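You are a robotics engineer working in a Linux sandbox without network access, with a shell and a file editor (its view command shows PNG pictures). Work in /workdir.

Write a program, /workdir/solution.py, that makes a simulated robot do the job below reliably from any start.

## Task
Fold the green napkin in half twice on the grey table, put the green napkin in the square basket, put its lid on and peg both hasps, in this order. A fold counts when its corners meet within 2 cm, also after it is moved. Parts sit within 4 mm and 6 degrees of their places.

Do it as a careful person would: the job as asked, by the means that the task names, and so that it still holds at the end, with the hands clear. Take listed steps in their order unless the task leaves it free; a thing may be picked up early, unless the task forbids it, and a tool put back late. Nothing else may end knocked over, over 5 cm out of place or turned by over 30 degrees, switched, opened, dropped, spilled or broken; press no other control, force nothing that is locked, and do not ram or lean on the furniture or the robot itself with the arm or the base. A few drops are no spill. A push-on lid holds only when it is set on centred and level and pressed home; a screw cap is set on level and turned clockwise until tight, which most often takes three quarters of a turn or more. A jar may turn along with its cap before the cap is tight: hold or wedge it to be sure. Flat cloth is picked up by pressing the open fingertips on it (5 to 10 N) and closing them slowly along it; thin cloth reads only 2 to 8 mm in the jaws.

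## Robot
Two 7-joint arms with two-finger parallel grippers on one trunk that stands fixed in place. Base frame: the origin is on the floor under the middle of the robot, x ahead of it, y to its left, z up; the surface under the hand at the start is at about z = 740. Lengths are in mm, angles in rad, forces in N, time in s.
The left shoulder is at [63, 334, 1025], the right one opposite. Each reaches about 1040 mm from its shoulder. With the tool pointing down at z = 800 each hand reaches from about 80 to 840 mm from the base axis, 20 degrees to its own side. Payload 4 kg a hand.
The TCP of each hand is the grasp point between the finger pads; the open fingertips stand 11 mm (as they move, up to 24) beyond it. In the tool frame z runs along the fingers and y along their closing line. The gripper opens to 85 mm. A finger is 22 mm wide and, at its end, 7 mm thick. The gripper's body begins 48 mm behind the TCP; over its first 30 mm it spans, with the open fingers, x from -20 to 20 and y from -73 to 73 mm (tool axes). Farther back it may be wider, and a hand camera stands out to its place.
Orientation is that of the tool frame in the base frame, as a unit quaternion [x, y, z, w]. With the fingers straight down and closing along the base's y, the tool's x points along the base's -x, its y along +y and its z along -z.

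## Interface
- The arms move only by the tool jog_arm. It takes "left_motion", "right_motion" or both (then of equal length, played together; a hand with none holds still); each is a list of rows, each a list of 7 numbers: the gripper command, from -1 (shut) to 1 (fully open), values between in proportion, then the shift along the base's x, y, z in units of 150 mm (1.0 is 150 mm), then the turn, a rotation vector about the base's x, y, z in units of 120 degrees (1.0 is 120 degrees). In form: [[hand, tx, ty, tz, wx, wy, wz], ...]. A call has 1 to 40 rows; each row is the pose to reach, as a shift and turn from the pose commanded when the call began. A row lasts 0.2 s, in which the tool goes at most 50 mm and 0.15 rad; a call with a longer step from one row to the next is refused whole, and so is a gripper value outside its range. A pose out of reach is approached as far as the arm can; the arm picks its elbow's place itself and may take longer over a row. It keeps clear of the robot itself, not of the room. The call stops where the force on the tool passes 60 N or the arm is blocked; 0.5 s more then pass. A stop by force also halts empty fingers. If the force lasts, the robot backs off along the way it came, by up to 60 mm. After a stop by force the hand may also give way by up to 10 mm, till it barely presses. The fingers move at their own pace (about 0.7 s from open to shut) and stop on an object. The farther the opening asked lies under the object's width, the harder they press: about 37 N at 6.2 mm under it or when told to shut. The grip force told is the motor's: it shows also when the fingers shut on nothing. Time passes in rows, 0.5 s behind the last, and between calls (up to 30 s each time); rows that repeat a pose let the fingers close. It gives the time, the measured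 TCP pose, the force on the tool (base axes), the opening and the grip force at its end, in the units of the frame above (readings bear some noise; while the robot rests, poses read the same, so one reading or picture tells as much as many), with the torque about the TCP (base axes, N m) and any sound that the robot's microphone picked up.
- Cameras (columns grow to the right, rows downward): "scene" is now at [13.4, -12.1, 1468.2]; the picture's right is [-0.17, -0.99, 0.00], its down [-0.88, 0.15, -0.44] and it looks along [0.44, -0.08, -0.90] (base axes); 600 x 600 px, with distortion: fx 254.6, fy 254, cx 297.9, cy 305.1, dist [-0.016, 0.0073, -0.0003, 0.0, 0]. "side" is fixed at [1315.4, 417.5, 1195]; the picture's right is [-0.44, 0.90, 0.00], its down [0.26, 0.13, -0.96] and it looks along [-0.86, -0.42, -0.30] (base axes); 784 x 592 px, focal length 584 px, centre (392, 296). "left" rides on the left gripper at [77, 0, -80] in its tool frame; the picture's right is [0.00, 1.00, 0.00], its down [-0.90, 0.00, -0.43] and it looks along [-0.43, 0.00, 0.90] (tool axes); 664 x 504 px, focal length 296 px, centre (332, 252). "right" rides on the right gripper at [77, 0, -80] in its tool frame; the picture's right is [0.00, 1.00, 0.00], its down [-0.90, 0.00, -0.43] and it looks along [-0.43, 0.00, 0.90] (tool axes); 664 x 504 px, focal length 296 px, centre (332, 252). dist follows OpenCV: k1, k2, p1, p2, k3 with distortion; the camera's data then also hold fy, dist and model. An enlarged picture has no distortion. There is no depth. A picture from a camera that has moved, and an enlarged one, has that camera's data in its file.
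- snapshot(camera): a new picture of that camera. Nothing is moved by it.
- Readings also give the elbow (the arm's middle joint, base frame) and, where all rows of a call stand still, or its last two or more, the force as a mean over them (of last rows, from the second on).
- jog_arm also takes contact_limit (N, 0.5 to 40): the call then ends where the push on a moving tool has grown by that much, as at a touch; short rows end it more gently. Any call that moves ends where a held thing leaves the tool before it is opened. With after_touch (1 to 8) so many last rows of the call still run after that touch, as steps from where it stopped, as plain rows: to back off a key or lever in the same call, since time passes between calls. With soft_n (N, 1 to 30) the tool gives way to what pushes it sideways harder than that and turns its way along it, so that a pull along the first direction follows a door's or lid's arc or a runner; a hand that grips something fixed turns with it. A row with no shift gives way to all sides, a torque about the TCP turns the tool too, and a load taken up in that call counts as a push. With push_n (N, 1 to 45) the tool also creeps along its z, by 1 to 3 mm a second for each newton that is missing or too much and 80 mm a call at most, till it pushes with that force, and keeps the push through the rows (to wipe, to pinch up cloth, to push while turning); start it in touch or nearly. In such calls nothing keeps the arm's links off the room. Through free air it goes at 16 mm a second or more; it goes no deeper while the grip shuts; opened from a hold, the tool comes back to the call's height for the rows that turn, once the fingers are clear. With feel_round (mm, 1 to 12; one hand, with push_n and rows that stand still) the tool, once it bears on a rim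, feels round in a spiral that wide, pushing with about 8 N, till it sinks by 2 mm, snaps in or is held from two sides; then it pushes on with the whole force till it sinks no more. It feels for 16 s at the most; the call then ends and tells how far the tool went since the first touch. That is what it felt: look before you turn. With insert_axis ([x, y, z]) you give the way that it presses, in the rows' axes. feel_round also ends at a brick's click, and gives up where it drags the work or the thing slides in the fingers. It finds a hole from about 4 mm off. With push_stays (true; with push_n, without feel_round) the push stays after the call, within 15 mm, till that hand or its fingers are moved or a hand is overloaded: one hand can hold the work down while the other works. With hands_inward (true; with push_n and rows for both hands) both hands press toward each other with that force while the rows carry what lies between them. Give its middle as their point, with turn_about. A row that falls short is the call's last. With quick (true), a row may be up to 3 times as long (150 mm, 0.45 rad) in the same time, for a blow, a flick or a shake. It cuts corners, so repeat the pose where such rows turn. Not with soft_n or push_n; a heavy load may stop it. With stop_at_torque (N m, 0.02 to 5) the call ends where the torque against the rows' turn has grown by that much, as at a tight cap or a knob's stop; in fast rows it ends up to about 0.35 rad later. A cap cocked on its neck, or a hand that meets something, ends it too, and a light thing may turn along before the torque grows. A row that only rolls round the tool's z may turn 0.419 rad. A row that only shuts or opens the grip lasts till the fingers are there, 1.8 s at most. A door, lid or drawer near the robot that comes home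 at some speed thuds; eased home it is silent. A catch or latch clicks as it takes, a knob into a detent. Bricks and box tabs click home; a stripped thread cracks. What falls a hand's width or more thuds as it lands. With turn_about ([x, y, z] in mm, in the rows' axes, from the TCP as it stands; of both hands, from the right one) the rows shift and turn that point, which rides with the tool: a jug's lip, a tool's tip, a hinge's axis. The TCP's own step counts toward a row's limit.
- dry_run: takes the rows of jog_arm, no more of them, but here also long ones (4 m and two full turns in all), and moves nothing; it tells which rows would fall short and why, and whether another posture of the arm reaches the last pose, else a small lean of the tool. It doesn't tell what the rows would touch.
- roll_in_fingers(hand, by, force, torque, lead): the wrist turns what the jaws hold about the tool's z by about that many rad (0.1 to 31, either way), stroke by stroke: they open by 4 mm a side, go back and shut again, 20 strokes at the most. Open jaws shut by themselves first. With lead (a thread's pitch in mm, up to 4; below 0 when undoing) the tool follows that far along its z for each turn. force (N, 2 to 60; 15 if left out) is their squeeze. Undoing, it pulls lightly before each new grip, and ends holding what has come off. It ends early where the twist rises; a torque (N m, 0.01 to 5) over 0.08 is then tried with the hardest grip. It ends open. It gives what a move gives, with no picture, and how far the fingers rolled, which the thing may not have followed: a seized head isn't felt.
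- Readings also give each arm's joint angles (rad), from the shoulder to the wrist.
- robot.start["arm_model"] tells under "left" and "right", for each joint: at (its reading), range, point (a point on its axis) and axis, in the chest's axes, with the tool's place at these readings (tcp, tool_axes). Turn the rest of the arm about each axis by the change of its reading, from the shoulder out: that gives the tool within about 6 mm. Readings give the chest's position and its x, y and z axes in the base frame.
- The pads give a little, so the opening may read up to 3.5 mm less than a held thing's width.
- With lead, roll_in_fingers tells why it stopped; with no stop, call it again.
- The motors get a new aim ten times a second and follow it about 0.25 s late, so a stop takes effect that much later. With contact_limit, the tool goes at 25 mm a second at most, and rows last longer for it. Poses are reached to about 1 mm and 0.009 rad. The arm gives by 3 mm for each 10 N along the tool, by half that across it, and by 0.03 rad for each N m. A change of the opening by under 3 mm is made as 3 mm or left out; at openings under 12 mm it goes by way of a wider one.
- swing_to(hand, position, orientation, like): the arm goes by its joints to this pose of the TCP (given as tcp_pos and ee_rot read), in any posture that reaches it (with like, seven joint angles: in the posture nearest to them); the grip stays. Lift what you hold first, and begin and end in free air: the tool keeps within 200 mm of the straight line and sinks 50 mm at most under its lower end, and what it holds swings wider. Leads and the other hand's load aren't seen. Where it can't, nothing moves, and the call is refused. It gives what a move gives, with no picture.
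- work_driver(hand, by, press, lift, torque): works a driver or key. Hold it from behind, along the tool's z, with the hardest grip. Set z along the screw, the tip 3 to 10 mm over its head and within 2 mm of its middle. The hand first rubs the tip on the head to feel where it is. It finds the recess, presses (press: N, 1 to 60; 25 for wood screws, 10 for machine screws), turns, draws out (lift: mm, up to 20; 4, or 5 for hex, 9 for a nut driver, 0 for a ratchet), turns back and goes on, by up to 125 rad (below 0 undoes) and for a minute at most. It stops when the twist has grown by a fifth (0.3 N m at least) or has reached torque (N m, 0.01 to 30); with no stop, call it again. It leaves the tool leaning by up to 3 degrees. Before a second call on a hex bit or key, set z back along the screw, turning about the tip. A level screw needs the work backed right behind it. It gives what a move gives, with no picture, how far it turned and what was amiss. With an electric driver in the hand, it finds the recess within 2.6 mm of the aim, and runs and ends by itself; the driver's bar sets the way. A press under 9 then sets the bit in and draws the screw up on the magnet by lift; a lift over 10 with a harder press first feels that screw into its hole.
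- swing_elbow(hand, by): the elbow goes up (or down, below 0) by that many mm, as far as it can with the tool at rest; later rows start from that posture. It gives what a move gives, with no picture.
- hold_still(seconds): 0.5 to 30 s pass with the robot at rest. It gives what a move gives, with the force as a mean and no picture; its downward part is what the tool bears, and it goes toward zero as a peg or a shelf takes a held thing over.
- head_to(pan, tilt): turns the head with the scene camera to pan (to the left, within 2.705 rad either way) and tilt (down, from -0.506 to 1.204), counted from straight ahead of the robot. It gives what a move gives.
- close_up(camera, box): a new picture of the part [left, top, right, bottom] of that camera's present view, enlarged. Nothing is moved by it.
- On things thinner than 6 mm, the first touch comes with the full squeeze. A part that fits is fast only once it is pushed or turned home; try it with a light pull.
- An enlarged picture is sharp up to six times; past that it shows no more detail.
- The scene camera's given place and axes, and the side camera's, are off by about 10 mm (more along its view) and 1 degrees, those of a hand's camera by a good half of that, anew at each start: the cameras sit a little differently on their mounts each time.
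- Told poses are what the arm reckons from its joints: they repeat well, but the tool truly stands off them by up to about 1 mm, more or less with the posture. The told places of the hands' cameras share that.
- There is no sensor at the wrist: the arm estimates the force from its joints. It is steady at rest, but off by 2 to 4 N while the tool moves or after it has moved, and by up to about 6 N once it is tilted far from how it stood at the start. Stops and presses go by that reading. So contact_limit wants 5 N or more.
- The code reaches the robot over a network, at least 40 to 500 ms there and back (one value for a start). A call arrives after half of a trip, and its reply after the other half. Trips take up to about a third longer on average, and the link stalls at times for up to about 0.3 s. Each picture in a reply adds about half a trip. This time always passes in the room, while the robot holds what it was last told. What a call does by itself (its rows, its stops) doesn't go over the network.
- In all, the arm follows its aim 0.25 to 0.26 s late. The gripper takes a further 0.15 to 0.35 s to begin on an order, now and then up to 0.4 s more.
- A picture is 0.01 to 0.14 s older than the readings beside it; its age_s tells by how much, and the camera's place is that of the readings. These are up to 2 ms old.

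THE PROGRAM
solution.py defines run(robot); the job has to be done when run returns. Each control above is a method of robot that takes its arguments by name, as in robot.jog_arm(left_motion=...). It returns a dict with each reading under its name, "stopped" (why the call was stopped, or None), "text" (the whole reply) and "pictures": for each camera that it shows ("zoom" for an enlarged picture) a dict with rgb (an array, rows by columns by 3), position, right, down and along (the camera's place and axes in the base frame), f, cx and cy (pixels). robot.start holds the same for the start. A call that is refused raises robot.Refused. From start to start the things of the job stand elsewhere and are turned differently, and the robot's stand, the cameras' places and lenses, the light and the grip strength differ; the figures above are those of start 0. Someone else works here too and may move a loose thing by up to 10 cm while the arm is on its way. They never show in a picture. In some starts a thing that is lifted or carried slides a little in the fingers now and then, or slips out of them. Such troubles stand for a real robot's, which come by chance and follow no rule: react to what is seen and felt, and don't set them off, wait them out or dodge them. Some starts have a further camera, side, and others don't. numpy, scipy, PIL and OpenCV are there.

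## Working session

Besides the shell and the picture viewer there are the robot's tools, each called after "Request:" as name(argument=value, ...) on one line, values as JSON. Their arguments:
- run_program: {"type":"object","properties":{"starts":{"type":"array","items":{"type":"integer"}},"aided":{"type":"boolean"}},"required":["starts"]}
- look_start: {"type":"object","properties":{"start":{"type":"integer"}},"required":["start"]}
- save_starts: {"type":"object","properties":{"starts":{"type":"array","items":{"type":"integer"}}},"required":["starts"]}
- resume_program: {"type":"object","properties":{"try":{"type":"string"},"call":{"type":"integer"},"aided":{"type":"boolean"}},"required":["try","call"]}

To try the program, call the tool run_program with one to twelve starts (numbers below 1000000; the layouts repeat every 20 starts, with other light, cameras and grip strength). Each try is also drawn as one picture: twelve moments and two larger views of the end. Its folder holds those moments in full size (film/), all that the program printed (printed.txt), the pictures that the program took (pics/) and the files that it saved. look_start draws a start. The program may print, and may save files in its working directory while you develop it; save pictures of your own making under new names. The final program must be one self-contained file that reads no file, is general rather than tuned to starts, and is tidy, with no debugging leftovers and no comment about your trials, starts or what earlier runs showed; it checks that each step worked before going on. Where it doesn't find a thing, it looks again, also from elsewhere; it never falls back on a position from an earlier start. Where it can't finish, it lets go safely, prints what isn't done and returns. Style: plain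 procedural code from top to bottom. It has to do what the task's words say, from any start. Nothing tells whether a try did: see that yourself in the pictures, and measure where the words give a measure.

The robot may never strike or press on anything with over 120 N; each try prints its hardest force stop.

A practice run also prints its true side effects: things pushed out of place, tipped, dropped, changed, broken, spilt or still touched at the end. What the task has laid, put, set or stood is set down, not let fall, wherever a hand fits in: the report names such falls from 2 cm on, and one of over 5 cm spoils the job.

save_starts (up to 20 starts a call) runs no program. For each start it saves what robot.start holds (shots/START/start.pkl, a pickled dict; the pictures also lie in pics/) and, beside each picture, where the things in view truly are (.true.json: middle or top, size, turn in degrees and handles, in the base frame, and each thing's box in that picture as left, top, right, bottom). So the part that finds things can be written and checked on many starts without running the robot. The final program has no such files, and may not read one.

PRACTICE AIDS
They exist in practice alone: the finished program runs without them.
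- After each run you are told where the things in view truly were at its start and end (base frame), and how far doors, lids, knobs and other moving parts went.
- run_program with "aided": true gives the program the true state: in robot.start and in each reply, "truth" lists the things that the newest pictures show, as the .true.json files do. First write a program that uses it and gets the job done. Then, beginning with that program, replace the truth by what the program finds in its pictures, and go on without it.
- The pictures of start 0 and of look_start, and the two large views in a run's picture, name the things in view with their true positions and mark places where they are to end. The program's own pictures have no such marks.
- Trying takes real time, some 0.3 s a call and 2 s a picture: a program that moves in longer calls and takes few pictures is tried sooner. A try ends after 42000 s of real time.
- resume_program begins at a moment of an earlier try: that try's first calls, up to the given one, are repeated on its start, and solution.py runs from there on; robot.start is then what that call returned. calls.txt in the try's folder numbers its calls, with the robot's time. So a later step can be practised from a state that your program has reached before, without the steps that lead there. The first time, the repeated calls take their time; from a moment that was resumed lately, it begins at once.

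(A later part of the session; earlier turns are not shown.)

```bash
cd /workdir && cat src/cloth3.py
```

```text
NAPKIN = 358.0
VIEW = 330

def photo(robot, hand, tag=''):
    return corrected(snap(robot, hand, tag=tag), camera_error[hand])

def square(centre, yaw, long, wide):
    return np.array([centre + a * long / 2 * unit(yaw) + b * wide / 2 * unit(yaw + np.pi / 2) for a, b in ((1, 1), (1, -1), (-1, -1), (-1, 1))])

def paint(shape, polygons):
    mask = np.zeros(shape, np.uint8)
    for p in polygons:
        cv2.fillConvexPoly(mask, cv2.convexHull(np.round(np.asarray(p)[:, ::-1]).astype(np.int32)), 1)
    return mask

def disc(radius):
    return cv2.getStructuringElement(cv2.MORPH_ELLIPSE, (2 * radius + 1, 2 * radius + 1))

def outlines(things):
    return [square(c, yaw, *size) for c, yaw in things for size in ((236, 236), (304, 44))]

def tints(view):
    """Red and blue against green, with the table's grey as 1."""
    rgb = cv2.GaussianBlur(view.astype(np.float32), (0, 0), 1) + 3
    red, blue = rgb[..., 0] / rgb[..., 1], rgb[..., 2] / rgb[..., 1]
    grey = (rgb[..., 1] > 70) & (np.abs(red - 0.93) < 0.2) & (np.abs(blue - 1.05) < 0.2)
    return red / np.median(red[grey]), blue / np.median(blue[grey]), rgb[..., 1]

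def cloth_in(pic, centre, things):
    red, blue, light = tints(top_view(pic, centre, VIEW))
    coloured = (np.minimum(red, blue) < 0.68) & (blue < 0.93) & (light > 20)
    hidden = [np.r_[p, on_plane(pic, project(pic, np.c_[p, np.full(4, top)]), TABLE_Z)] for thing, top in things for p in outlines([thing])]
    coloured &= cv2.dilate(paint(red.shape, [p - centre + VIEW for p in hidden]), disc(3)) == 0
    green = cv2.morphologyEx((coloured & (red < 0.8)).astype(np.uint8), cv2.MORPH_OPEN, disc(1))
    return coloured & (cv2.dilate(green, disc(26)) > 0)

def survey(robot, y, things, tag='top'):
    centre = np.array([480.0, y])
    move(robot, **{h: [(at(centre + (0, SIDE[h] * 130), 1050), tool(SIDE[h] * np.pi / 2), 50)] for h in HANDS})
    left, right = (cloth_in(photo(robot, h, tag), centre, things) for h in HANDS)
    mask = cv2.morphologyEx(np.c_[right[:, :VIEW], left[:, VIEW:]].astype(np.uint8), cv2.MORPH_OPEN, disc(1))
    rim = max(cv2.findContours(mask, cv2.RETR_EXTERNAL, cv2.CHAIN_APPROX_NONE)[0], key=cv2.contourArea)
    return rim[:, 0, ::-1] + centre - VIEW

def area(rim):
    return cv2.contourArea(rim.astype(np.float32))

def raster(rim, origin, yaw, size, polygons=()):
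    """The outline filled in, rows along yaw, with origin in the middle."""
    axes = np.array([unit(yaw), unit(yaw + np.pi / 2)]).T
    mask = np.zeros((2 * size + 1, 2 * size + 1), np.uint8)
    cv2.fillPoly(mask, [np.round(((rim - origin) @ axes + size)[:, ::-1]).astype(np.int32)], 1)
    return mask, paint(mask.shape, [(p - origin) @ axes + size for p in polygons]), axes

def pose(hand, tip, yaw, lean=(0, 0)):
    """The pose with the shut fingertips at tip, leaning further only as far as the arm's reach needs."""
    wrist = tip - (TIP + 309.5) * tool(yaw, lean).apply(UP) - SHOULDER[hand]
    away = unit(heading(wrist)) * (1 if np.linalg.norm(wrist) < 500 else -1)
    for extra in np.arange(0, 1.2, 0.03):
        rot = tool(yaw, lean + extra * away)
        if reaches(hand, tip - TIP * rot.apply(UP), rot):
            break
    return tip - TIP * rot.apply(UP), rot

def tip_of(hand):
    return where(hand) + TIP * facing(hand).apply(UP)

def hold_between(left, right, inward=()):
    """Two fingertip places as their middle, span and line (from right to left)."""
    return dict(middle=(left + right) / 2, span=np.linalg.norm(left - right), line=nearest(heading(left - right), np.pi / 2, 2 * np.pi), inward=inward, hands=HANDS)

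def pair(hold, z, lean=(0, 0), width=None, **changes):
    hold = dict(dict(splay=0.03, across=False), **{**hold, **changes})
    along = unit(hold["line"])
    yaw = {h: hold["line"] + (-np.pi / 2 if hold["across"] else np.pi * ((h == "right") != (h in hold["inward"]))) for h in HANDS}
    return {h: pose(h, at(hold["middle"] + SIDE[h] * hold["span"] / 2 * along, z), yaw[h], lean + SIDE[h] * hold["splay"] * along) + (width,) for h in hold["hands"]}

def carry(robot, poses, **options):
    return move(robot, regardless=True, **{h: [p[h] for p in poses] for h in poses[0]}, **options)

def bring(robot, hold, z, middle, line, top):
    """Lifts the held cloth from z to top while it turns and goes to its new place."""
    steps = [dict(middle=hold["middle"] + s * (middle - hold["middle"]), line=hold["line"] + s * (line - hold["line"])) for s in (0.25, 0.5, 0.75, 1)]
    reply = carry(robot, [pair(hold, z + (top - z) * rise, **step) for step, rise in zip(steps, (0.4, 0.75, 1, 1))])
    hold.update(steps[-1])
    return reply

def stroke(robot, hold, rows, **options):
    """Both hands alike: rows of a shift from where they stand and an opening."""
    return play(robot, {h: [(where(h) + shift, facing(h), width) for shift, width in rows] for h in hold["hands"]}, regardless=True, **options)

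def pinch(robot, hold, width, direct=False, plough=(0, 0), lean=(0, 0), push=9):
    """Presses the open fingertips on the cloth, gathers a ridge between them and takes hold of it."""
    shorter = 57.15 - np.sqrt(57.15 ** 2 - (width / 2 - 5) ** 2)
    if carry(robot, [pair(hold, 830, lean, width), pair(hold, TABLE_Z + 4 - shorter + width / 2 * np.linalg.norm(lean), lean, width)])["stopped"]:
        return False
    widths = np.r_[[width] * 4, np.linspace(width, 14, int((width - 14) / 6) + 1), [7, 0, 0, 0] if direct else []]
    stroke(robot, hold, [(at(plough, 0) * (width - max(w, 4)) / 2, w) for w in widths], push_n=push); rep('gathered')
    hold["middle"] = hold["middle"] + np.array(plough) * (width - max(widths[-1], 4)) / 2
    if not direct:
        stroke(robot, hold, [(8 * UP, 17)])
        stroke(robot, hold, [(0 * UP, 0)])
    if max(map(gap, hold["hands"])) > 9:
        note(robot.hold_still(seconds=1))
    rep('PINCH')
    return min(map(gap, hold["hands"])) > 1.3

def let_go(robot, hold):
    move(robot, **{h: [(at(where(h), TABLE_Z + TIP + 18), tool(heading(facing(h).apply([1, 0, 0])))), (None, None, 50), (None,), (at(where(h), 880),)] for h in hold["hands"]})

def inside(rim, point):
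    return cv2.pointPolygonTest(rim.astype(np.float32), tuple(map(float, point)), True)

def sides_of(rim, last_way):
    """Pairs of the outline's tips with the way out across them, the likeliest edge of the napkin first."""
    tips = cv2.approxPolyDP(cv2.convexHull(rim.astype(np.float32)), 8, True)[:, 0]
    sides = []
    for i, j in zip(*np.triu_indices(len(tips), 1)):
        a, b = sorted((tips[i], tips[j]), key=lambda p: -p[1])
        length = np.linalg.norm(a - b)
        way = unit(heading(a - b) + np.pi / 2)
        way *= np.sign(way @ (a - rim.mean(0)))
        bulge = ((rim - a) @ way).max()
        dent = -min(0, *(inside(rim, p) for p in np.linspace(a, b, 12)))
        crooked = [np.mean([abs(inside(rim, tip - s * way)) for s in (25, 50, 75, 100, 125)]) for tip in (a, b)]
        score = min(length, NAPKIN - 20) - 1.2 * bulge - 0.6 * dent - 1.5 * np.minimum(crooked, 25).sum() + DICE.normal(0, 6)
        score = a @ unit(0.95) + b @ unit(-0.95) if last_way is None else score - 70 * (way @ last_way > 0.8)
        if 150 < length < NAPKIN + 25:
            sides.append((score, a, b, way, max(crooked) + bulge < 14))
    return [side[1:] for side in sorted(sides, key=lambda side: -side[0])]

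def pinch_spots(rim, line, footprint, things, near):
    """For each hand the places that it reaches with both fingers on the cloth and clear of other things."""
    mask, blocked, axes = raster(rim, rim.mean(0), line, 300, outlines(things))
    fits = cv2.erode(mask, np.ones(footprint, np.uint8)) > cv2.dilate(blocked, np.ones((51, 125), np.uint8))
    spots = rim.mean(0) + (np.argwhere(fits) - 300) @ axes.T
    return {h: spots[(spots[:, 0] > near + 32) & (np.abs(np.linalg.norm(spots - SHOULDER[h][:2], axis=1) - 488) < 224)] for h in HANDS}

def closest(points, to):
    return points[np.argmin(np.linalg.norm(points - to, axis=1))] if len(points) else np.full(2, np.inf)

def edge_hold(rim, last_way, things, near):
    """Where to pinch the two ends of an edge, and whether that edge will face ahead or back."""
    for a, b, way, clean in sides_of(rim, last_way):
        spots = pinch_spots(rim, heading(a - b), (27, 75) if clean else (17, 65), things, near)
        for tips in sorted([(a, b), (b, a)], key=lambda t: (t[1] - t[0]) @ (0.6 * np.sign(way[1]), 1)):
            found = [closest(spots[h], tip) for h, tip in zip(HANDS, tips)]
            if np.linalg.norm(np.subtract(found, tips), axis=1).max() < 105:
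                hold = hold_between(*found)
                hold["inward"] = [h for h, p in zip(HANDS, found) if np.pi / 2 + SIDE[h] * (hold["line"] - np.pi / 2 - bearing(h, p)) > 2.7]
                if hold["span"] > (190 if hold["inward"] else 130) and np.sin(hold["line"]) > -0.35:
                    return hold, np.sign(way @ unit(hold["line"] - np.pi / 2))
    return None, 0

def tip_hold(rim, things, near):
    """Where one hand can pinch an outlying tip of the cloth."""
    spots = pinch_spots(rim, np.pi / 2, (17, 65), things, near)
    way = unit(DICE.uniform(-np.pi, np.pi))
    for hand in HANDS[::1 if rim.mean(0)[1] + 100 * way[1] > 0 else -1]:
        if len(spots[hand]):
            spot = spots[hand][np.argmax(spots[hand] @ way)]
            return dict(middle=spot, span=0, line=np.pi / 2, inward=(), hands=(hand,)), np.sign(way[0])
    return None, 0

def spread(robot, hold, ahead, lane, near):
    """Lifts the napkin by an edge, pulls that taut and draws it out flat on the table."""
    log('HOLD', {k: np.round(v, 2).tolist() if k not in ('inward', 'hands') else v for k, v in hold.items()}, ahead)
    for idle in set(HANDS) - set(hold["hands"]):
        move(robot, **{idle: [(np.array([480, lane + SIDE[idle] * 350, 1050]),)]})
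    if not pinch(robot, hold, 50):
        return let_go(robot, hold)
    start, end = (235, 635) if ahead > 0 else (max(near + 495, 780), max(near + 95, 355))
    hold["span"] *= 0.98
    carry(robot, [pair(hold, 800)])
    bring(robot, hold, 800, np.array([start, lane]), np.pi / 2, 1090); rep('up')
    if hold["hands"] == HANDS:
        carry(robot, [pair(hold, 1090, span=345)], contact_limit=5); rep('stretch')
        hold["span"] = np.linalg.norm(tip_of("left") - tip_of("right")) - 5; log('span %.0f' % hold['span'])
    path = ((start + ahead * 45, 1055), (start + ahead * 125, 1010), (end, 770), (end, 760), (end - ahead * 18, 745))
    carry(robot, [pair(hold, z, middle=np.array([x, lane])) for x, z in path], speed=200); rep('laid')
    rows = [(0, 0)] * 3 + [(w / 2, w) for w in (14, 23, 32, 41, 50)] + [(40, 50), (55, 50), (70, 50)]
    stroke(robot, hold, [(np.array([ahead * x, 0, 0]), w) for x, w in rows], push_n=6)
    stroke(robot, hold, [(25 * UP, 50), (60 * UP, 50)])

def edge_line(rim, a, b):
    """A point and the direction of the rim's straight edge that runs from near a to near b."""
    along = (b - a) / np.linalg.norm(b - a)
    d = rim - a
    near = rim[(d @ along > 25) & ((rim - b) @ along < -25) & (np.abs(d @ [-along[1], along[0]]) < 25)]
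    if len(near) < 20:
        return a, along
    vx, vy, x, y = cv2.fitLine(near.astype(np.float32), cv2.DIST_HUBER, 1, 0.01, 0.01).ravel()
    return np.array([x, y]), np.array([vx, vy])

def crossing(a, b):
    return a[0] + a[1] * np.linalg.solve(np.c_[a[1], -b[1]], b[0] - a[0])[0]

def corners_of(rim):
    """The corners of the four-sided outline: far left, far right, near right, near left."""
    centre, size, angle = cv2.minAreaRect(rim.astype(np.float32))
    yaw = nearest(np.radians(angle), 0, np.pi / 2)
    box = square(np.array(centre), yaw, *(size if abs(np.cos(yaw - np.radians(angle))) > 0.5 else size[::-1]))
    edges = [edge_line(rim, box[i - 1], box[i]) for i in range(4)]
    return np.array([crossing(edges[i], edges[(i + 1) % 4]) for i in range(4)])

def misfit(rim, long, wide):
    """How far the outline is from a rectangle of this size: in its sides' lengths, along them and at its corners."""
    c = corners_of(rim)
    sizes = np.linalg.norm(c - np.roll(c, 1, 0), axis=1) - (long, wide, long, wide)
    stray = max(abs(inside(rim, p)) for i in range(4) for p in np.linspace(c[i - 1], c[i], 21)[3:-3])
    ears = [-inside(rim, p) for p in c]
    log('MISFIT', sizes.round(), 'stray %.1f' % stray, 'ears', np.round(ears), 'area %.3f' % (area(rim) / long / wide), c.round().tolist())
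    return np.abs(sizes).max(), stray, max(ears)

def ears_of(rim):
    """For each corner how much of it is turned under, its tip as it would lie and the way in from there."""
    c = corners_of(rim)
    ears = []
    for i in range(4):
        ways = [unit(heading(c[j] - c[i])) for j in (i - 1, (i + 1) % 4)]
        tip = crossing(*(edge_line(rim, c[i], c[i] + 115 * way) for way in ways))
        ears.append((-inside(rim, tip), tip, heading(ways[0] + ways[1])))
    log('EARS', [round(e[0]) for e in ears])
    return ears

def turn_out(robot, size, tip, way, lane):
    """Creases a curled corner along its diagonal, which springs it open, and smooths it again."""
    hand = "left" if tip[1] > lane else "right"
    hold = dict(middle=tip + (size + 8) * unit(way), span=0, line=nearest(way, bearing(hand, tip), np.pi), inward=("right",), hands=(hand,))
    hold['splay'] = 0
    pinch(robot, hold, 50)
    carry(robot, [pair(hold, 766, splay=0), pair(hold, 745, splay=0)])
    stroke(robot, hold, [(0 * UP, w) for w in (0, 0, 0, 14, 23, 32, 41, 50, 50)], push_n=6)
    move(robot, **{hand: [(where(hand) + 60 * UP,), (at((480, lane + SIDE[hand] * 130), 950),)]})

def middle_hold(corners, insets, inward=()):
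    left, right = (corners[0] + corners[3]) / 2, (corners[1] + corners[2]) / 2
    along = unit(heading(left - right))
    return hold_between(left - insets[0] * along, right + insets[1] * along, inward)

def set_free(robot, hold):
    back = {h: where(h) - 45 * facing(h).apply(UP) for h in HANDS}
    move(robot, speed=120, **{h: [(None, None, 22), (None,), (back[h],), pose(h, tip_of(h) - 45 * facing(h).apply(UP) + 50 * UP, heading(facing(h).apply([1, 0, 0])))] for h in HANDS})

def bite(robot, hand, edge, inward, depth):
    """One hand pins the cloth with one finger and sweeps its edge up against that with the other."""
    hold = dict(middle=edge + (depth - 8) / 2 * inward, span=0, line=heading(-SIDE[hand] * inward), inward=(), hands=(hand,), across=True, splay=0)
    pinch(robot, hold, depth + 8, True, inward, -0.06 * inward)
    carry(robot, [pair(hold, 748, -0.06 * inward), pair(hold, 750, -0.4 * inward)])
    return hold["middle"]

def lay(robot, hold, end, line, run, tag):
    """Lifts till the halves hang together and draws them out on the table."""
    see(robot, tag + 'shut')
    way = unit(line + np.pi / 2)
    carry(robot, [pair(hold, 770), pair(hold, 840)]); see(robot, tag + 'half')
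    bring(robot, hold, 840, end - run * way, line, 930)
    hold['span'] += 2
    see(robot, tag + 'hang')
    path = ((run - 25, 878, 0), (run - 100, 868, 0.1), (100, 825, 0.27), (0, 758 if hold.get('across') else 753, 0.45))
    carry(robot, [pair(hold, z, lean * way, middle=end - back * way) for back, z, lean in path], speed=200); see(robot, tag + 'laid')
    set_free(robot, hold)
    return True

def fold(robot, hold, end, line, run, tag, W, direct):
    if not pinch(robot, hold, W, direct):
        return let_go(robot, hold)
    return lay(robot, hold, end, line, run, tag)

def stow(robot, corners, basket, depth, lean):
    """Takes the folded napkin by its crease and lays it out on the basket's floor."""
    along = unit(heading(corners[3] - corners[2]))
    inward = np.array([along[1], -along[0]])
    hold = hold_between(corners[3] - 24 * along + (depth - 10) / 2 * inward, corners[2] + 24 * along + (depth - 10) / 2 * inward)
    if not pinch(robot, hold, depth + 10, True, inward, -lean * inward):
        return let_go(robot, hold)
    see(robot, 'Tshut')
    carry(robot, [pair(hold, 765, -lean * inward), pair(hold, 850, middle=hold["middle"] + 40 * inward), pair(hold, 955, middle=hold["middle"] + 90 * inward)])
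    hold["middle"] = hold["middle"] + 90 * inward
    see(robot, 'Thang')
    yaw = nearest(basket[1], 0, np.pi / 2)
    bring(robot, hold, 955, basket[0] + 40 * unit(yaw), yaw + np.pi / 2, 955)
    carry(robot, [pair(hold, 895, middle=basket[0] + 92 * unit(yaw))])
    path = ((88, 865, 0), (45, 853, 0.05), (-10, 815, 0.1), (-62, 758, 0.15))
    carry(robot, [pair(hold, z, -lean * unit(yaw), middle=basket[0] + x * unit(yaw)) for x, z, lean in path], speed=150); see(robot, 'Tlaid')
    set_free(robot, hold)
    return True
```

```bash
cd /workdir && cat src/chain.py src/exp15.py src/exp4.py src/exp12.py; cat src/cals.py | head -20
```

```text
V = {}
DICE = np.random.default_rng(1)
def C():
    return np.array(tr()['own_corners'])
def see(robot, tag, cam='right', hands=HANDS):
    snap(robot, cam, tag=tag)
    log('##', tag, 't=%.0f' % now['t'], ' '.join('%.1f/%.0f' % (gap(h), now[h + '_grasp_force']) for h in hands), C().round().astype(int).tolist() if tr() else None, tr() and tr()['top_z'])
def pose_of(name):
    t = tr(name=name); return P(*t['centre'][:2]), np.radians(t['yaw'] + 90)
def to_fold1(robot, limit, fix_ears):
    k = V['k']
    for h in HANDS: camera_error[h] = np.array(CALS[k][h])
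    lid = pose_of('plaited lid'); basket = pose_of('plaited basket'); nap = P(*tr()['centre'][:2]); pegs = [t['centre'] for t in trs('basket peg')]
    near = tr(name='grey table')['top'][0] - 345
    for h in HANDS:
        stand(robot, h, P(480, SIDE[h] * 260, 1090), tool(0, (-0.2, 0)))
    lane = max([p[:, 1].max() for p in outlines([basket])] + [p[1] + 30 for p in pegs]) + 215
    for attempt in range(3):
        snap(robot, 'left'); lid = pose_of('plaited lid')
        park = P(max(lid[0][0], 420), lane + 180 + 35 + 118)
        turn = nearest(-lid[1], 0, np.pi)
        if np.linalg.norm(lid[0] - park) < 10 and abs(turn) < 0.1: break
        move(robot, left=[(at(lid[0], 860), tool(-turn / 2 + 0.3), 60)]); snap(robot, 'left', tag='knob'); lid = pose_of('plaited lid')
        move(robot, left=[(at(lid[0], 830),), (at(lid[0], 781),), (None, None, 0)])
        move(robot, left=[(at(lid[0], 795),), (at(park, 795),), (None, tool(turn / 2 + 0.3))]); move(robot, left=[(at(park, 778),)], contact_limit=6)
        move(robot, left=[(None, None, 60), (at(where('left'), 900),)])
    snap(robot, 'right'); basket = pose_of('plaited basket')
    things = [(lid, 752), (basket, 800)]
    V.update(lane=lane, near=near, things=things, basket=basket)
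    y, ahead, fixes = nap[1], 0, 0
    for it in range(12):
        rim = survey(robot, y, things)
        misfit(rim, NAPKIN, NAPKIN)
        c = corners_of(rim)
        sizes = np.linalg.norm(c - np.roll(c, 1, 0), axis=1) - NAPKIN
        stray = max(abs(inside(rim, p)) for i in range(4) for p in np.linspace(c[i - 1], c[i], 21)[3:-3])
        if ahead and np.abs(sizes[1::2]).max() < 20 and np.abs(sizes[::2]).max() < 29 and stray < 9:
            ears = [e for e in ears_of(rim) if e[0] > 8.5]
            if not ears or fixes >= 3 or not fix_ears: break
            fixes += 1
            for ear in ears: turn_out(robot, *ear, lane)
            continue
        if now['t'] > limit: return
        hold, ahead = edge_hold(rim, P(ahead, 0) if it else None, [lid, basket], near)
        if not hold: hold, ahead = tip_hold(rim, [lid, basket], near)
        if not hold: log('NO HOLD'); continue
        spread(robot, hold, ahead, lane, near)
        y, fixes = lane, 0
    else: return
    for held, free in ((0, 3), (1, 2)) if ahead > 0 else ((3, 0), (2, 1)):
        c[held] = c[free] + NAPKIN * unit(heading(c[held] - c[free]))
    x = max(near + 60, 340) + 160
    if not fold(robot, middle_hold(c, (19, 19), ['right']), P(x, lane + 125), 0, 280, '1', *V['f1']): return
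    rim = survey(robot, lane + 40, things, 'fold1'); see(robot, 'FOLD1'); misfit(rim, NAPKIN, NAPKIN / 2)
    return rim
def run(robot):
    note(robot.start); V['k'] = layout_of(robot); v = STARTS.index(V['k'])
    V.update(f1=[(40, True), (40, False), (44, True)][v % 3], f2='XY'[v % 2], T=[(28, 0.12), (38, 0.12), (30, 0.35)][v // 2 % 3])
    log('layout', V)
    rim = to_fold1(robot, 190, False)
    if rim is None: return
    lane, things = V['lane'], V['things']
    c = corners_of(rim); end = P(440, np.clip(0, lane - 65, lane + 65))
    if V['f2'] == 'X':
        if not fold(robot, middle_hold(c, (24, 24)), end, np.pi / 2, 290, '2', 42, True): return
    else:
        left, right = (c[0] + c[3]) / 2, (c[1] + c[2]) / 2
        along = unit(heading(left - right))
        move(robot, left=[(at(left + 170 * along, 900), tool(0))], right=[(at(right, 900), tool(0))])
        right = bite(robot, 'right', right, along, 35)
        move(robot, left=[(at(left, 880), tool(0))])
        left = bite(robot, 'left', left, -along, 32)
        hold = dict(hold_between(left, right), across=True, splay=0.4)
        lay(robot, hold, end, np.pi / 2, 290, '2')
    rim = survey(robot, end[1], things, 'fold2'); see(robot, 'FOLD2'); misfit(rim, NAPKIN / 2, NAPKIN / 2)
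    if area(rim) > 1.4 * 179 ** 2: return
    if not stow(robot, corners_of(rim), V['basket'], *V['T']): return
    move(robot, left=[(P(480, lane + 100, 1000), tool(1.2))], right=[(at(V['basket'][0], 950), tool(0))])
    see(robot, 'END')
STARTS = [0, 1, 3, 4, 6, 8, 9, 10, 12, 13, 16, 19]
def show(name):
    for t in trs(name): log('      ', name, t['centre'], t['yaw'], t['tilt'], t['foot_top_z'])
def look(robot, hand, xy, z, yaw, tag, lean=(0, 0)):
    move(robot, **{hand: [(at(xy, z), tool(yaw, lean))]})
    return snap(robot, hand, tag=tag)
def run(robot):
    note(robot.start)
    k = layout_of(robot)
    v = [0, 2, 4, 5, 7, 11, 12, 14, 15, 16, 17, 19].index(k)
    err = [0, 1.5, 3, 4.5][v % 4]; yerr = np.radians([0, 1, 2][v // 4]); ed = unit(v * 1.1)
    log('layout', k, err, yerr)
    lid = tr(name='plaited lid'); nap = P(*tr()['centre'][:2]); bas = tr(name='plaited basket'); tab = tr(name='grey table')['top']
    for h in HANDS:
        stand(robot, h, P(480, SIDE[h] * 260, 1090), tool(0, (-0.2, 0)))
    for h in HANDS: snap(robot, h, tag='first')
    snap(robot, 'scene', tag='first')
    lp = P(*lid['centre'][:2]); bp = P(*bas['centre'][:2])
    T = {'left': lp, 'right': bp}
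    for i, (d, z, yaw) in enumerate([((0, 0), 1000, -1.4), ((0, 0), 900, 0), ((0, 0), 1000, 1.4), ((-40, 0), 1090, 0)]):
        move(robot, **{h: [(at(T[h] + d, z), tool(yaw * SIDE[h]))] for h in HANDS})
        for h in HANDS: snap(robot, h, tag='cal%d' % i)
    rep('calibrated')
    # left hand brings the lid to the middle
    lid = tr(name='plaited lid') or lid
    snap(robot, 'scene', tag='s'); lid = tr(name='plaited lid'); bas = tr(name='plaited basket'); lp = P(*lid['centre'][:2]); bp = P(*bas['centre'][:2])
    turn = nearest(np.radians(bas['yaw'] - lid['yaw']), 0, np.pi)
    look(robot, 'left', lp, 860, -turn / 2, 'knob'); show('plaited lid')
    lp = P(*tr(name='plaited lid')['centre'][:2])
    move(robot, left=[(at(lp, 781), None, 60), (None, None, 0)]); rep('knob', ['left'])
    mid = P(480, tab[1] + 150)
    move(robot, left=[(at(lp, 860),), (at(lp + (0, 20), 860), tool(turn / 2))]); snap(robot, 'left', tag='heldlid'); show('plaited lid')
    nap = P(*tr()['centre'][:2]) if tr() else nap
    mid = P(max(470, 0), min(tab[1] + 380, 235))
    mid = P(380, 235) if tab[1] + 400 > 235 else P(400, tab[1] + 400)
    move(robot, left=[(at(mid, 860),), (at(mid, 800),)])
    move(robot, left=[(at(mid, 776),)], contact_limit=6); rep('lid down', ['left'])
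    move(robot, left=[(None, None, 60), (at(mid, 900),), (P(450, 500, 1000), tool(0), 85)])
    look(robot, 'right', mid, 880, 0.6, 'knob'); show('plaited lid')
    lid = tr(name='plaited lid'); lp = P(*lid['centre'][:2])
    turn = nearest(np.radians(bas['yaw'] - lid['yaw']), 0, np.pi)
    y0 = nearest(np.radians(lid['yaw']), 0.2, np.pi / 2)
    move(robot, right=[(at(lp, 830), tool(y0), 60), (at(lp, 781),), (None, None, 0)]); rep('knob', ['right'])
    move(robot, right=[(at(lp, 865),)]); snap(robot, 'right', tag='heldlid'); show('plaited lid')
    move(robot, right=[(at(bp, 865), tool(y0 + turn + yerr))]); snap(robot, 'right', tag='overbasket'); show('plaited lid')
    snap(robot, 'scene', tag='s'); show('plaited lid'); show('plaited basket')
    bas = tr(name='plaited basket'); bp = P(*bas['centre'][:2])
    move(robot, right=[(at(bp + err * ed, 850),)])
    move(robot, right=[(at(bp + err * ed, 825),)], contact_limit=6); rep('lid touch', ['right'])
    snap(robot, 'right', tag='touch'); show('plaited lid'); show('plaited basket')
    r = play(robot, {'right': [(where('right'), facing('right'), 0)] * 3}, push_n=10, feel_round=5); rep('lid felt', ['right']); log(r['text'][:420])
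    snap(robot, 'right', tag='felt'); show('plaited lid'); show('plaited basket')
    move(robot, right=[(None, None, 60), (where('right') + 140 * UP, None, 60)])
    snap(robot, 'right', tag='lidon'); show('plaited lid'); show('plaited basket')
    snap(robot, 'scene', tag='s')
    pegs = [P(*t['centre'][:2]) for t in trs('basket peg')]
    bas = tr(name='plaited basket'); bp = P(*bas['centre'][:2])
    for j, (peg, s) in enumerate(zip(pegs, (1, -1))):
        hole = bp + s * 135 * unit(np.radians(bas['yaw'] + 90))
        best = None
        for lean in (0, 0.15, 0.3, 0.45):
            picks = [a for a in np.arange(-1.8, 1.9, 0.3) if reaches('right', at(peg, 786), tool(a + bearing('right', peg), lean * unit(a + bearing('right', peg))))]
            puts = [a for a in np.arange(-1.8, 1.9, 0.3) if all(reaches('right', at(hole, z), tool(a + bearing('right', hole), lean * unit(a + bearing('right', hole)))) for z in (830, 880))]
            if picks and puts: break
        a, b = min(picks, key=abs) + bearing('right', peg), min(puts, key=abs) + bearing('right', hole)
        ra, rb = tool(a, lean * unit(a)), tool(b, lean * unit(b))
        log('peg', peg, 'hole', hole, 'lean', lean, a, b)
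        move(robot, right=[(at(hole, 900), rb, 50)]); snap(robot, 'right', tag='hole')
        move(robot, right=[(at(peg, 900), ra, 50), (at(peg, 860),)]); snap(robot, 'right', tag='peg'); show('basket peg')
        peg = min((P(*t['centre'][:2]) for t in trs('basket peg')), key=lambda p: np.linalg.norm(p - peg), default=peg)
        aim = at(peg, 772) - 14 * ra.apply(UP)
        move(robot, right=[(aim + 30 * UP,), (aim,), (None, None, 0)]); rep('peg gripped', ['right'])
        off = where('right') - at(peg, 740)
        off = (rb * ra.inv()).apply(off)
        move(robot, right=[(aim + 100 * UP,), (at(hole, 840) + off, rb)]); snap(robot, 'right', tag='heldpeg'); show('basket peg')
        e = [0, 1.2, 2.4, 3.5][(v + j) % 4] * unit(v + 2 * j)
        move(robot, right=[(at(hole + e, 814) + off,)])
        move(robot, right=[(at(hole + e, 778) + off,)], contact_limit=6); rep('peg touch e=%.1f tip z %.1f' % (np.linalg.norm(e), where('right')[2] - off[2]), ['right'])
        r = play(robot, {'right': [(where('right'), facing('right'), 0)] * 3}, push_n=10, feel_round=4, insert_axis=[0, 0, -1]); rep('peg felt tip z %.1f' % (where('right')[2] - off[2]), ['right']); log(r['text'][:420])
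        move(robot, right=[(None, None, 45), (where('right') + 70 * UP, None, 45)])
        snap(robot, 'right', tag='pegin'); show('basket peg'); show('plaited lid'); show('plaited basket')
    look(robot, 'right', bp, 1000, 0, 'end')
    rep('end')
V = {}
DICE = np.random.default_rng(1)
def corners_log(tag):
    t = tr()
    if not t: return log('##', tag, 'unseen')
    c = np.array(t['own_corners']); d = np.linalg.norm(c[:, None] - c, axis=2)
    log('##', tag, 't=%.0f' % now['t'], c.astype(int).tolist(), 'open', t['lies_open'], 'top', t['top_z'], 'dist', np.sort(d[np.triu_indices(4, 1)]).round().astype(int).tolist())
def see(robot, tag):
    rep(tag); snap(robot, 'right' if tag[0] != '1' else 'left', tag=tag); corners_log(tag)
def calibrate(robot, targets):
    pics = {h: [] for h in HANDS}
    for d, z, yaw in [((-70, 0), 1050, 0), ((0, 70), 980, -1.2), ((30, 0), 920, 0), ((0, -70), 980, 1.3)]:
        move(robot, **{h: [(at(targets[h][0] + np.array(d) * (1, SIDE[h]), z), tool(yaw * SIDE[h]))] for h in HANDS})
        for h in HANDS: pics[h].append(snap(robot, h, tag='cal'))
    for h in HANDS:
        camera_error[h], good, total = mount_error(pics[h], *targets[h]); log('CAL', h, camera_error[h].round(3), good, total)
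def pose_of(name):
    t = tr(name=name); return P(*t['centre'][:2]), np.radians(t['yaw'] + 90)
def run(robot):
    note(robot.start)
    k = layout_of(robot)
    v = STARTS.index(k)
    V.update(pre1=[0.03, 0.2][v // 4 % 2], **[dict(W=52, slow=False), dict(W=85, slow=False), dict(W=52, slow=True), dict(W=68, slow=True)][v % 4])
    log('layout', k, V)
    lid = pose_of('plaited lid'); basket = pose_of('plaited basket'); nap = P(*tr()['centre'][:2]); pegs = [t['centre'] for t in trs('basket peg')]
    near = tr(name='grey table')['top'][0] - 345
    for h in HANDS:
        stand(robot, h, P(480, SIDE[h] * 260, 1090), tool(0, (-0.2, 0)))
    calibrate(robot, {'left': (lid[0], 752), 'right': (basket[0], 745)})
    lane = max([p[:, 1].max() for p in outlines([basket])] + [p[1] + 30 for p in pegs]) + 215
    for attempt in range(3):
        snap(robot, 'left'); lid = pose_of('plaited lid')
        park = P(max(lid[0][0], 420), lane + 180 + 35 + 118)
        turn = nearest(-lid[1], 0, np.pi)
        if np.linalg.norm(lid[0] - park) < 10 and abs(turn) < 0.1: break
        move(robot, left=[(at(lid[0], 860), tool(-turn / 2 + 0.3), 60)]); snap(robot, 'left', tag='knob'); lid = pose_of('plaited lid')
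        move(robot, left=[(at(lid[0], 830),), (at(lid[0], 781),), (None, None, 0)])
        move(robot, left=[(at(lid[0], 795),), (at(park, 795),), (None, tool(turn / 2 + 0.3))]); move(robot, left=[(at(park, 778),)], contact_limit=6); rep('lid down', ['left'])
        move(robot, left=[(None, None, 60), (at(where('left'), 900),)])
    snap(robot, 'right'); basket = pose_of('plaited basket')
    things = [(lid, 752), (basket, 800)]
    y, ahead, fixes = nap[1], 0, 0
    for it in range(12):
        rim = survey(robot, y, things); corners_log('survey %d' % it)
        misfit(rim, NAPKIN, NAPKIN)
        c = corners_of(rim)
        sizes = np.linalg.norm(c - np.roll(c, 1, 0), axis=1) - NAPKIN
        stray = max(abs(inside(rim, p)) for i in range(4) for p in np.linspace(c[i - 1], c[i], 21)[3:-3])
        if ahead and np.abs(sizes[1::2]).max() < 20 and np.abs(sizes[::2]).max() < 29 and stray < 9:
            ears = [e for e in ears_of(rim) if e[0] > 8.5]
            if not ears or fixes >= 3: break
            fixes += 1
            for ear in ears: turn_out(robot, *ear, lane)
            continue
        if now['t'] > LIMIT: return
        hold, ahead = edge_hold(rim, P(ahead, 0) if it else None, [lid, basket], near)
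        if not hold: hold, ahead = tip_hold(rim, [lid, basket], near)
        if not hold: log('NO HOLD'); continue
        spread(robot, hold, ahead, lane, near)
        y, fixes = lane, 0
    else: return
    for held, free in ((0, 3), (1, 2)) if ahead > 0 else ((3, 0), (2, 1)):
        c[held] = c[free] + NAPKIN * unit(heading(c[held] - c[free]))
    x = max(near + 60, 340) + 160
    if not fold(robot, middle_hold(c, (19, 19), ['right']), P(x, lane + 125), 0, 280, '1', 52, False, V['pre1']): return
    rim = survey(robot, lane + 40, things, 'fold1'); corners_log('FOLD1'); misfit(rim, NAPKIN, NAPKIN / 2)
    if not fold(robot, middle_hold(corners_of(rim), (24, 29)), P(440, np.clip(0, lane - 65, lane + 65)), np.pi / 2, 290, '2', V['W'], V['slow'], 0.2): return
    rim = survey(robot, np.clip(0, lane - 65, lane + 65), things, 'fold2'); corners_log('FOLD2'); misfit(rim, NAPKIN / 2, NAPKIN / 2)
    if area(rim) > 1.35 * 179 ** 2: return
    if not stow(robot, corners_of(rim), basket): return
    move(robot, left=[(P(480, lane + 100, 1000), tool(1.2))], right=[(at(basket[0], 950), tool(0))])
    snap(robot, 'right', tag='end'); corners_log('END')
STARTS = [0, 1, 3, 4, 6, 8, 9, 10, 12, 13, 16, 19]
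LIMIT = 200
CALS = {0: {'left': [-4.785, 4.59, -11.7, 0.003, -0.006, -0.009], 'right': [-1.911, 0.941, 6.498, 0.007, -0.007, 0.003]}, 1: {'left': [-2.71, 2.856, 2.133, -0.006, 0.001, 0.003], 'right': [-3.46, 0.278, 3.853, 0.013, 0.004, 0.006]}, 3: {'left': [-2.508, 0.875, 2.577, -0.005, 0.002, 0.019], 'right': [-8.225, 4.051, -2.004, 0.009, -0.007, -0.012]}, 4: {'left': [5.557, -1.567, -0.463, 0.008, 0.003, -0.003], 'right': [-0.376, -1.854, -10.646, 0.001, -0.004, -0.003]}, 6: {'left': [4.329, -5.438, 11.701, -0.011, -0.003, 0.004], 'right': [0.654, 4.426, -14.651, 0.001, 0.009, 0.003]}, 8: {'left': [-4.49, 6.887, 19.732, 0.013, -0.004, 0.009], 'right': [-3.328, -1.73, 2.212, -0.004, -0.006, 0.004]}, 9: {'left': [-3.087, -5.059, -0.305, 0.001, -0.001, 0.002], 'right': [1.922, -0.793, 1.289, 0.005, 0.013, -0.003]}, 10: {'left': [-2.679, 2.155, 9.544, 0.002, -0.001, -0.004], 'right': [-6.405, 0.246, -0.044, -0.0, -0.0, -0.007]}, 12: {'left': [-3.939, -8.045, -5.858, 0.007, 0.002, -0.011], 'right': [-1.899, 3.842, -10.052, 0.006, -0.006, -0.005]}, 13: {'left': [0.51, -2.145, -4.681, -0.003, -0.0, 0.004], 'right': [-1.792, -4.846, 7.743, -0.003, 0.007, -0.005]}, 16: {'left': [-1.898, -11.938, 9.071, -0.0, 0.004, -0.016], 'right': [0.441, -2.078, 3.048, -0.001, 0.003, -0.002]}, 19: {'left': [0.06, -2.086, 6.43, 0.003, 0.001, -0.0], 'right': [-0.777, -2.546, -2.357, 0.006, 0.004, -0.009]}}
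```

```bash
cd /workdir && cat src/cloth2.py | sed -n 95,275p; cat tools/sum.py tools/f1.py tools/mont.py
```

```text
        return False
    widths = np.r_[[width] * 4, np.linspace(width, 14, int((width - 14) / 7) + 1)]
    stroke(robot, hold, [(at(plough, 0) * (width - w) / 2, w) for w in widths], push_n=9); rep('gathered')
    hold["middle"] = hold["middle"] + np.array(plough) * (width - 14) / 2
    stroke(robot, hold, [(8 * UP, 17)])
    if splay > 0.1: carry(robot, [pair(hold, TABLE_Z + 4, splay=splay)])
    stroke(robot, hold, [(0.3 * i * UP, w) for i, w in enumerate((13, 9, 5, 0, 0))] if slow else [(0 * UP, 0)])
    if max(map(gap, hold["hands"])) > 9:
        note(robot.hold_still(seconds=1))
    rep('PINCH')
    return min(map(gap, hold["hands"])) > 1.3

def let_go(robot, hold):
    move(robot, **{h: [(at(where(h), TABLE_Z + TIP + 18), tool(heading(facing(h).apply([1, 0, 0])))), (None, None, 50), (None,), (at(where(h), 880),)] for h in hold["hands"]})

def inside(rim, point):
    return cv2.pointPolygonTest(rim.astype(np.float32), tuple(map(float, point)), True)

def sides_of(rim, last_way):
    """Pairs of the outline's tips with the way out across them, the likeliest edge of the napkin first."""
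    tips = cv2.approxPolyDP(cv2.convexHull(rim.astype(np.float32)), 8, True)[:, 0]
    sides = []
    for i, j in zip(*np.triu_indices(len(tips), 1)):
        a, b = sorted((tips[i], tips[j]), key=lambda p: -p[1])
        length = np.linalg.norm(a - b)
        way = unit(heading(a - b) + np.pi / 2)
        way *= np.sign(way @ (a - rim.mean(0)))
        bulge = ((rim - a) @ way).max()
        dent = -min(0, *(inside(rim, p) for p in np.linspace(a, b, 12)))
        crooked = [np.mean([abs(inside(rim, tip - s * way)) for s in (25, 50, 75, 100, 125)]) for tip in (a, b)]
        score = min(length, NAPKIN - 20) - 1.2 * bulge - 0.6 * dent - 1.5 * np.minimum(crooked, 25).sum() + DICE.normal(0, 6)
        score = a @ unit(0.95) + b @ unit(-0.95) if last_way is None else score - 70 * (way @ last_way > 0.8)
        if 150 < length < NAPKIN + 25:
            sides.append((score, a, b, way, max(crooked) + bulge < 14))
    return [side[1:] for side in sorted(sides, key=lambda side: -side[0])]

def pinch_spots(rim, line, footprint, things, near):
    """For each hand the places that it reaches with both fingers on the cloth and clear of other things."""
    mask, blocked, axes = raster(rim, rim.mean(0), line, 300, outlines(things))
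    fits = cv2.erode(mask, np.ones(footprint, np.uint8)) > cv2.dilate(blocked, np.ones((51, 125), np.uint8))
    spots = rim.mean(0) + (np.argwhere(fits) - 300) @ axes.T
    return {h: spots[(spots[:, 0] > near + 32) & (np.abs(np.linalg.norm(spots - SHOULDER[h][:2], axis=1) - 488) < 224)] for h in HANDS}

def closest(points, to):
    return points[np.argmin(np.linalg.norm(points - to, axis=1))] if len(points) else np.full(2, np.inf)

def edge_hold(rim, last_way, things, near):
    """Where to pinch the two ends of an edge, and whether that edge will face ahead or back."""
    for a, b, way, clean in sides_of(rim, last_way):
        spots = pinch_spots(rim, heading(a - b), (27, 75) if clean else (17, 65), things, near)
        for tips in sorted([(a, b), (b, a)], key=lambda t: (t[1] - t[0]) @ (0.6 * np.sign(way[1]), 1)):
            found = [closest(spots[h], tip) for h, tip in zip(HANDS, tips)]
            if np.linalg.norm(np.subtract(found, tips), axis=1).max() < 105:
                hold = hold_between(*found)
                hold["inward"] = [h for h, p in zip(HANDS, found) if np.pi / 2 + SIDE[h] * (hold["line"] - np.pi / 2 - bearing(h, p)) > 2.7]
                if hold["span"] > (190 if hold["inward"] else 130) and np.sin(hold["line"]) > -0.35:
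                    return hold, np.sign(way @ unit(hold["line"] - np.pi / 2))
    return None, 0

def tip_hold(rim, things, near):
    """Where one hand can pinch an outlying tip of the cloth."""
    spots = pinch_spots(rim, np.pi / 2, (17, 65), things, near)
    way = unit(DICE.uniform(-np.pi, np.pi))
    for hand in HANDS[::1 if rim.mean(0)[1] + 100 * way[1] > 0 else -1]:
        if len(spots[hand]):
            spot = spots[hand][np.argmax(spots[hand] @ way)]
            return dict(middle=spot, span=0, line=np.pi / 2, inward=(), hands=(hand,)), np.sign(way[0])
    return None, 0

def spread(robot, hold, ahead, lane, near):
    """Lifts the napkin by an edge, pulls that taut and draws it out flat on the table."""
    log('HOLD', {k: np.round(v, 2).tolist() if k not in ('inward', 'hands') else v for k, v in hold.items()}, ahead)
    for idle in set(HANDS) - set(hold["hands"]):
        move(robot, **{idle: [(np.array([480, lane + SIDE[idle] * 350, 1050]),)]})
    if not pinch(robot, hold, 50):
        return let_go(robot, hold)
    start, end = (235, 635) if ahead > 0 else (max(near + 495, 780), max(near + 95, 355))
    hold["span"] *= 0.98
    carry(robot, [pair(hold, 800)])
    bring(robot, hold, 800, np.array([start, lane]), np.pi / 2, 1090); rep('up')
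    if hold["hands"] == HANDS:
        carry(robot, [pair(hold, 1090, span=345)], contact_limit=5); rep('stretch')
        hold["span"] = np.linalg.norm(tip_of("left") - tip_of("right")) - 5; log('span %.0f' % hold['span'])
    path = ((start + ahead * 45, 1055), (start + ahead * 125, 1010), (end, 770), (end, 760), (end - ahead * 18, 745))
    carry(robot, [pair(hold, z, middle=np.array([x, lane])) for x, z in path], speed=200); rep('laid')
    rows = [(0, 0)] * 3 + [(w / 2, w) for w in (14, 23, 32, 41, 50)] + [(40, 50), (55, 50), (70, 50)]
    stroke(robot, hold, [(np.array([ahead * x, 0, 0]), w) for x, w in rows], push_n=6)
    stroke(robot, hold, [(25 * UP, 50), (60 * UP, 50)])

def edge_line(rim, a, b):
    """A point and the direction of the rim's straight edge that runs from near a to near b."""
    along = (b - a) / np.linalg.norm(b - a)
    d = rim - a
    near = rim[(d @ along > 25) & ((rim - b) @ along < -25) & (np.abs(d @ [-along[1], along[0]]) < 25)]
    if len(near) < 20:
        return a, along
    vx, vy, x, y = cv2.fitLine(near.astype(np.float32), cv2.DIST_HUBER, 1, 0.01, 0.01).ravel()
    return np.array([x, y]), np.array([vx, vy])

def crossing(a, b):
    return a[0] + a[1] * np.linalg.solve(np.c_[a[1], -b[1]], b[0] - a[0])[0]

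def corners_of(rim):
    """The corners of the four-sided outline: far left, far right, near right, near left."""
    centre, size, angle = cv2.minAreaRect(rim.astype(np.float32))
    yaw = nearest(np.radians(angle), 0, np.pi / 2)
    box = square(np.array(centre), yaw, *(size if abs(np.cos(yaw - np.radians(angle))) > 0.5 else size[::-1]))
    edges = [edge_line(rim, box[i - 1], box[i]) for i in range(4)]
    return np.array([crossing(edges[i], edges[(i + 1) % 4]) for i in range(4)])

def misfit(rim, long, wide):
    """How far the outline is from a rectangle of this size: in its sides' lengths, along them and at its corners."""
    c = corners_of(rim)
    sizes = np.linalg.norm(c - np.roll(c, 1, 0), axis=1) - (long, wide, long, wide)
    stray = max(abs(inside(rim, p)) for i in range(4) for p in np.linspace(c[i - 1], c[i], 21)[3:-3])
    ears = [-inside(rim, p) for p in c]
    log('MISFIT', sizes.round(), 'stray %.1f' % stray, 'ears', np.round(ears), 'area %.3f' % (area(rim) / long / wide), c.round().tolist())
    return np.abs(sizes).max(), stray, max(ears)

def ears_of(rim):
    """For each corner how much of it is turned under, its tip as it would lie and the way in from there."""
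    c = corners_of(rim)
    ears = []
    for i in range(4):
        ways = [unit(heading(c[j] - c[i])) for j in (i - 1, (i + 1) % 4)]
        tip = crossing(*(edge_line(rim, c[i], c[i] + 115 * way) for way in ways))
        ears.append((-inside(rim, tip), tip, heading(ways[0] + ways[1])))
    log('EARS', [round(e[0]) for e in ears])
    return ears

def turn_out(robot, size, tip, way, lane):
    """Creases a curled corner along its diagonal, which springs it open, and smooths it again."""
    hand = "left" if tip[1] > lane else "right"
    hold = dict(middle=tip + (size + 8) * unit(way), span=0, line=nearest(way, bearing(hand, tip), np.pi), inward=("right",), hands=(hand,))
    pinch(robot, hold, 50, splay=0)
    carry(robot, [pair(hold, 766, splay=0), pair(hold, 745, splay=0)])
    stroke(robot, hold, [(0 * UP, w) for w in (0, 0, 0, 14, 23, 32, 41, 50, 50)], push_n=6)
    move(robot, **{hand: [(where(hand) + 60 * UP,), (at((480, lane + SIDE[hand] * 130), 950),)]})

def middle_hold(corners, insets, inward=()):
    left, right = (corners[0] + corners[3]) / 2, (corners[1] + corners[2]) / 2
    along = unit(heading(left - right))
    return hold_between(left - insets[0] * along, right + insets[1] * along, inward)

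def set_free(robot, hold):
    back = {h: where(h) - 45 * facing(h).apply(UP) for h in HANDS}
    move(robot, speed=120, **{h: [(None, None, 22), (None,), (back[h],), pose(h, tip_of(h) - 45 * facing(h).apply(UP) + 50 * UP, heading(facing(h).apply([1, 0, 0])))] for h in HANDS})

def fold(robot, hold, end, line, run, tag, W, slow, pre):
    """Pinches the fold's line at both ends, lifts till the halves hang together and draws them out on the table."""
    if not pinch(robot, hold, W, slow, splay=pre):
        return let_go(robot, hold)
    see(robot, tag + 'shut')
    way = unit(line + np.pi / 2)
    carry(robot, [pair(hold, 840)]); see(robot, tag + 'half')
    bring(robot, hold, 840, end - run * way, line, 930)
    hold['span'] += 3
    see(robot, tag + 'hang')
    path = ((run - 25, 878, 0), (run - 100, 868, 0.1), (100, 825, 0.27), (0, 753, 0.45))
    carry(robot, [pair(hold, z, lean * way, middle=end - back * way) for back, z, lean in path], speed=200); see(robot, tag + 'laid')
    set_free(robot, hold)
    return True

def stow(robot, corners, basket):
    """Takes the folded napkin by its crease and lays it out on the basket's floor."""
    along = unit(heading(corners[3] - corners[2]))
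    inward = np.array([along[1], -along[0]])
    hold = hold_between(corners[3] - 26 * along + 24 * inward, corners[2] + 28 * along + 24 * inward)
    if not pinch(robot, hold, 74, V['slow'], plough=inward, depth=4, splay=0.2):
        return let_go(robot, hold)
    see(robot, 'Tshut')
    carry(robot, [pair(hold, 850, middle=hold["middle"] + 40 * inward), pair(hold, 955, middle=hold["middle"] + 90 * inward)])
    hold["middle"] = hold["middle"] + 90 * inward
    see(robot, 'Thang')
    yaw = nearest(basket[1], 0, np.pi / 2)
    bring(robot, hold, 955, basket[0] + 40 * unit(yaw), yaw + np.pi / 2, 955)
    carry(robot, [pair(hold, 895, middle=basket[0] + 92 * unit(yaw))]); see(robot, 'Tover')
    path = ((88, 865, 0), (45, 853, 0.05), (-10, 815, 0.1), (-62, 758, 0.15))
    carry(robot, [pair(hold, z, -lean * unit(yaw), middle=basket[0] + x * unit(yaw)) for x, z, lean in path], speed=150); see(robot, 'Tlaid')
    set_free(robot, hold)
    return True
import re,sys,json,glob,numpy as np
run=sys.argv[1]
for s in sys.argv[2:] or sorted((d.split('start')[1] for d in glob.glob(f'/workdir/runs/{run}_start*')),key=int):
    L=open(f'/workdir/runs/{run}_start{s}/log.txt').read().split('\n'); out=[]
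    for i,l in enumerate(L):
        if l.startswith('layout'): print('==',s,re.sub(r"['{}]",'',l[7:]))
        if l.startswith('MISFIT') and 'FOLD' not in L[i-1]: out.append(re.search(r'area 0?([\d.]+)',l)[1][:-1])
        if l.startswith('EARS'): out.append('E'+l[5:].replace(' ',''))
        m=re.match(r'## (\w+) t=(\d+) (\S+ \S+) (\[\[.*\]\])',l)
        if m:
            c=np.array(json.loads(m[4]),float); t=m[1]
            d=np.linalg.norm(c[:,None]-c,axis=2)
            if t=='FOLD1':
                pr=min([((0,1),(2,3)),((0,3),(1,2))],key=lambda p:d[p[0]]+d[p[1]]); out.append('F1 '+' '.join('%d%d:%s'%(a,b,str((c[a]-c[b])[:2].astype(int).tolist()).replace(' ','')) for a,b in pr))
            elif 'shut' in t: out.append('%s %s'%(t,m[3]))
            elif t in ('FOLD2','END','2hang','Thang'): out.append('%s %.0f %s'%(t,d.max(),str((c-np.median(c,0)).round().astype(int)[:,:3 if 'hang' in t else 2].tolist()).replace(' ','').replace('],[',' ')[1:-1]))
            if t in('FOLD1','FOLD2','END'): print('  ',' '.join(out),'t='+m[2]); out=[]
        if ('stopped' in l and 'as was asked' not in l and 'left the tool' not in l) or 'SHORT' in l: out.append('!'+l[:70])
    if out: print('  ',' '.join(out))
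import sys,glob,re,os
sys.path.insert(0,'/workdir/tools')
from sv import *
exec(open('/workdir/src/cals.py').read())
run=sys.argv[1]; ims=[];L=[]
for s in sys.argv[2:]:
    d=f'/workdir/runs/{run}_start{s}'; E=errors(d) or {h:np.array(v) for h,v in CALS[int(s)].items()}
    fs=sorted(glob.glob(d+'/p*.jpg'),key=lambda f:int(re.search(r'/p(\d+)_',f)[1]))
    i=[i for i,f in enumerate(fs) if '1shut' in f][0]
    j=[i for i,f in enumerate(fs) if 'left_fold1' in f][0]
    ims+=[stitched(fs[i-2],fs[i-1],E,220,500),cv2.resize(cv2.imread(fs[i+2])[60:360,182:482],(441,441)),stitched(fs[j],fs[j+1],E,220,500)];L+=[s]*3
cv2.imwrite('/workdir/v/a.png',mont(ims,6,330,L))
import sys,cv2,numpy as np
def mont(ims,cols,w=None,labels=None):
    ims=[cv2.imread(i) if isinstance(i,str) else i for i in ims]
    ims=[i if i.ndim==3 else cv2.cvtColor(i,cv2.COLOR_GRAY2BGR) for i in ims]
    if w: ims=[cv2.resize(i,(w,int(i.shape[0]*w/i.shape[1])),interpolation=cv2.INTER_AREA if w<i.shape[1] else cv2.INTER_CUBIC) for i in ims]
    H=max(i.shape[0] for i in ims);W=max(i.shape[1] for i in ims)
    rows=(len(ims)+cols-1)//cols
    o=np.zeros((rows*H,cols*W,3),np.uint8)
    for k,i in enumerate(ims):
        y,x=k//cols*H,k%cols*W
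        o[y:y+i.shape[0],x:x+i.shape[1]]=i
        if labels: 
            cv2.putText(o,str(labels[k]),(x+4,y+16),0,.5,(0,0,0),3);cv2.putText(o,str(labels[k]),(x+4,y+16),0,.5,(255,255,255),1)
    return o
if __name__=='__main__':
    out,cols,w=sys.argv[1],int(sys.argv[2]),int(sys.argv[3])
    fs=sys.argv[4:]
    cv2.imwrite(out,mont(fs,cols,w,[f[-32:] for f in fs]))
```

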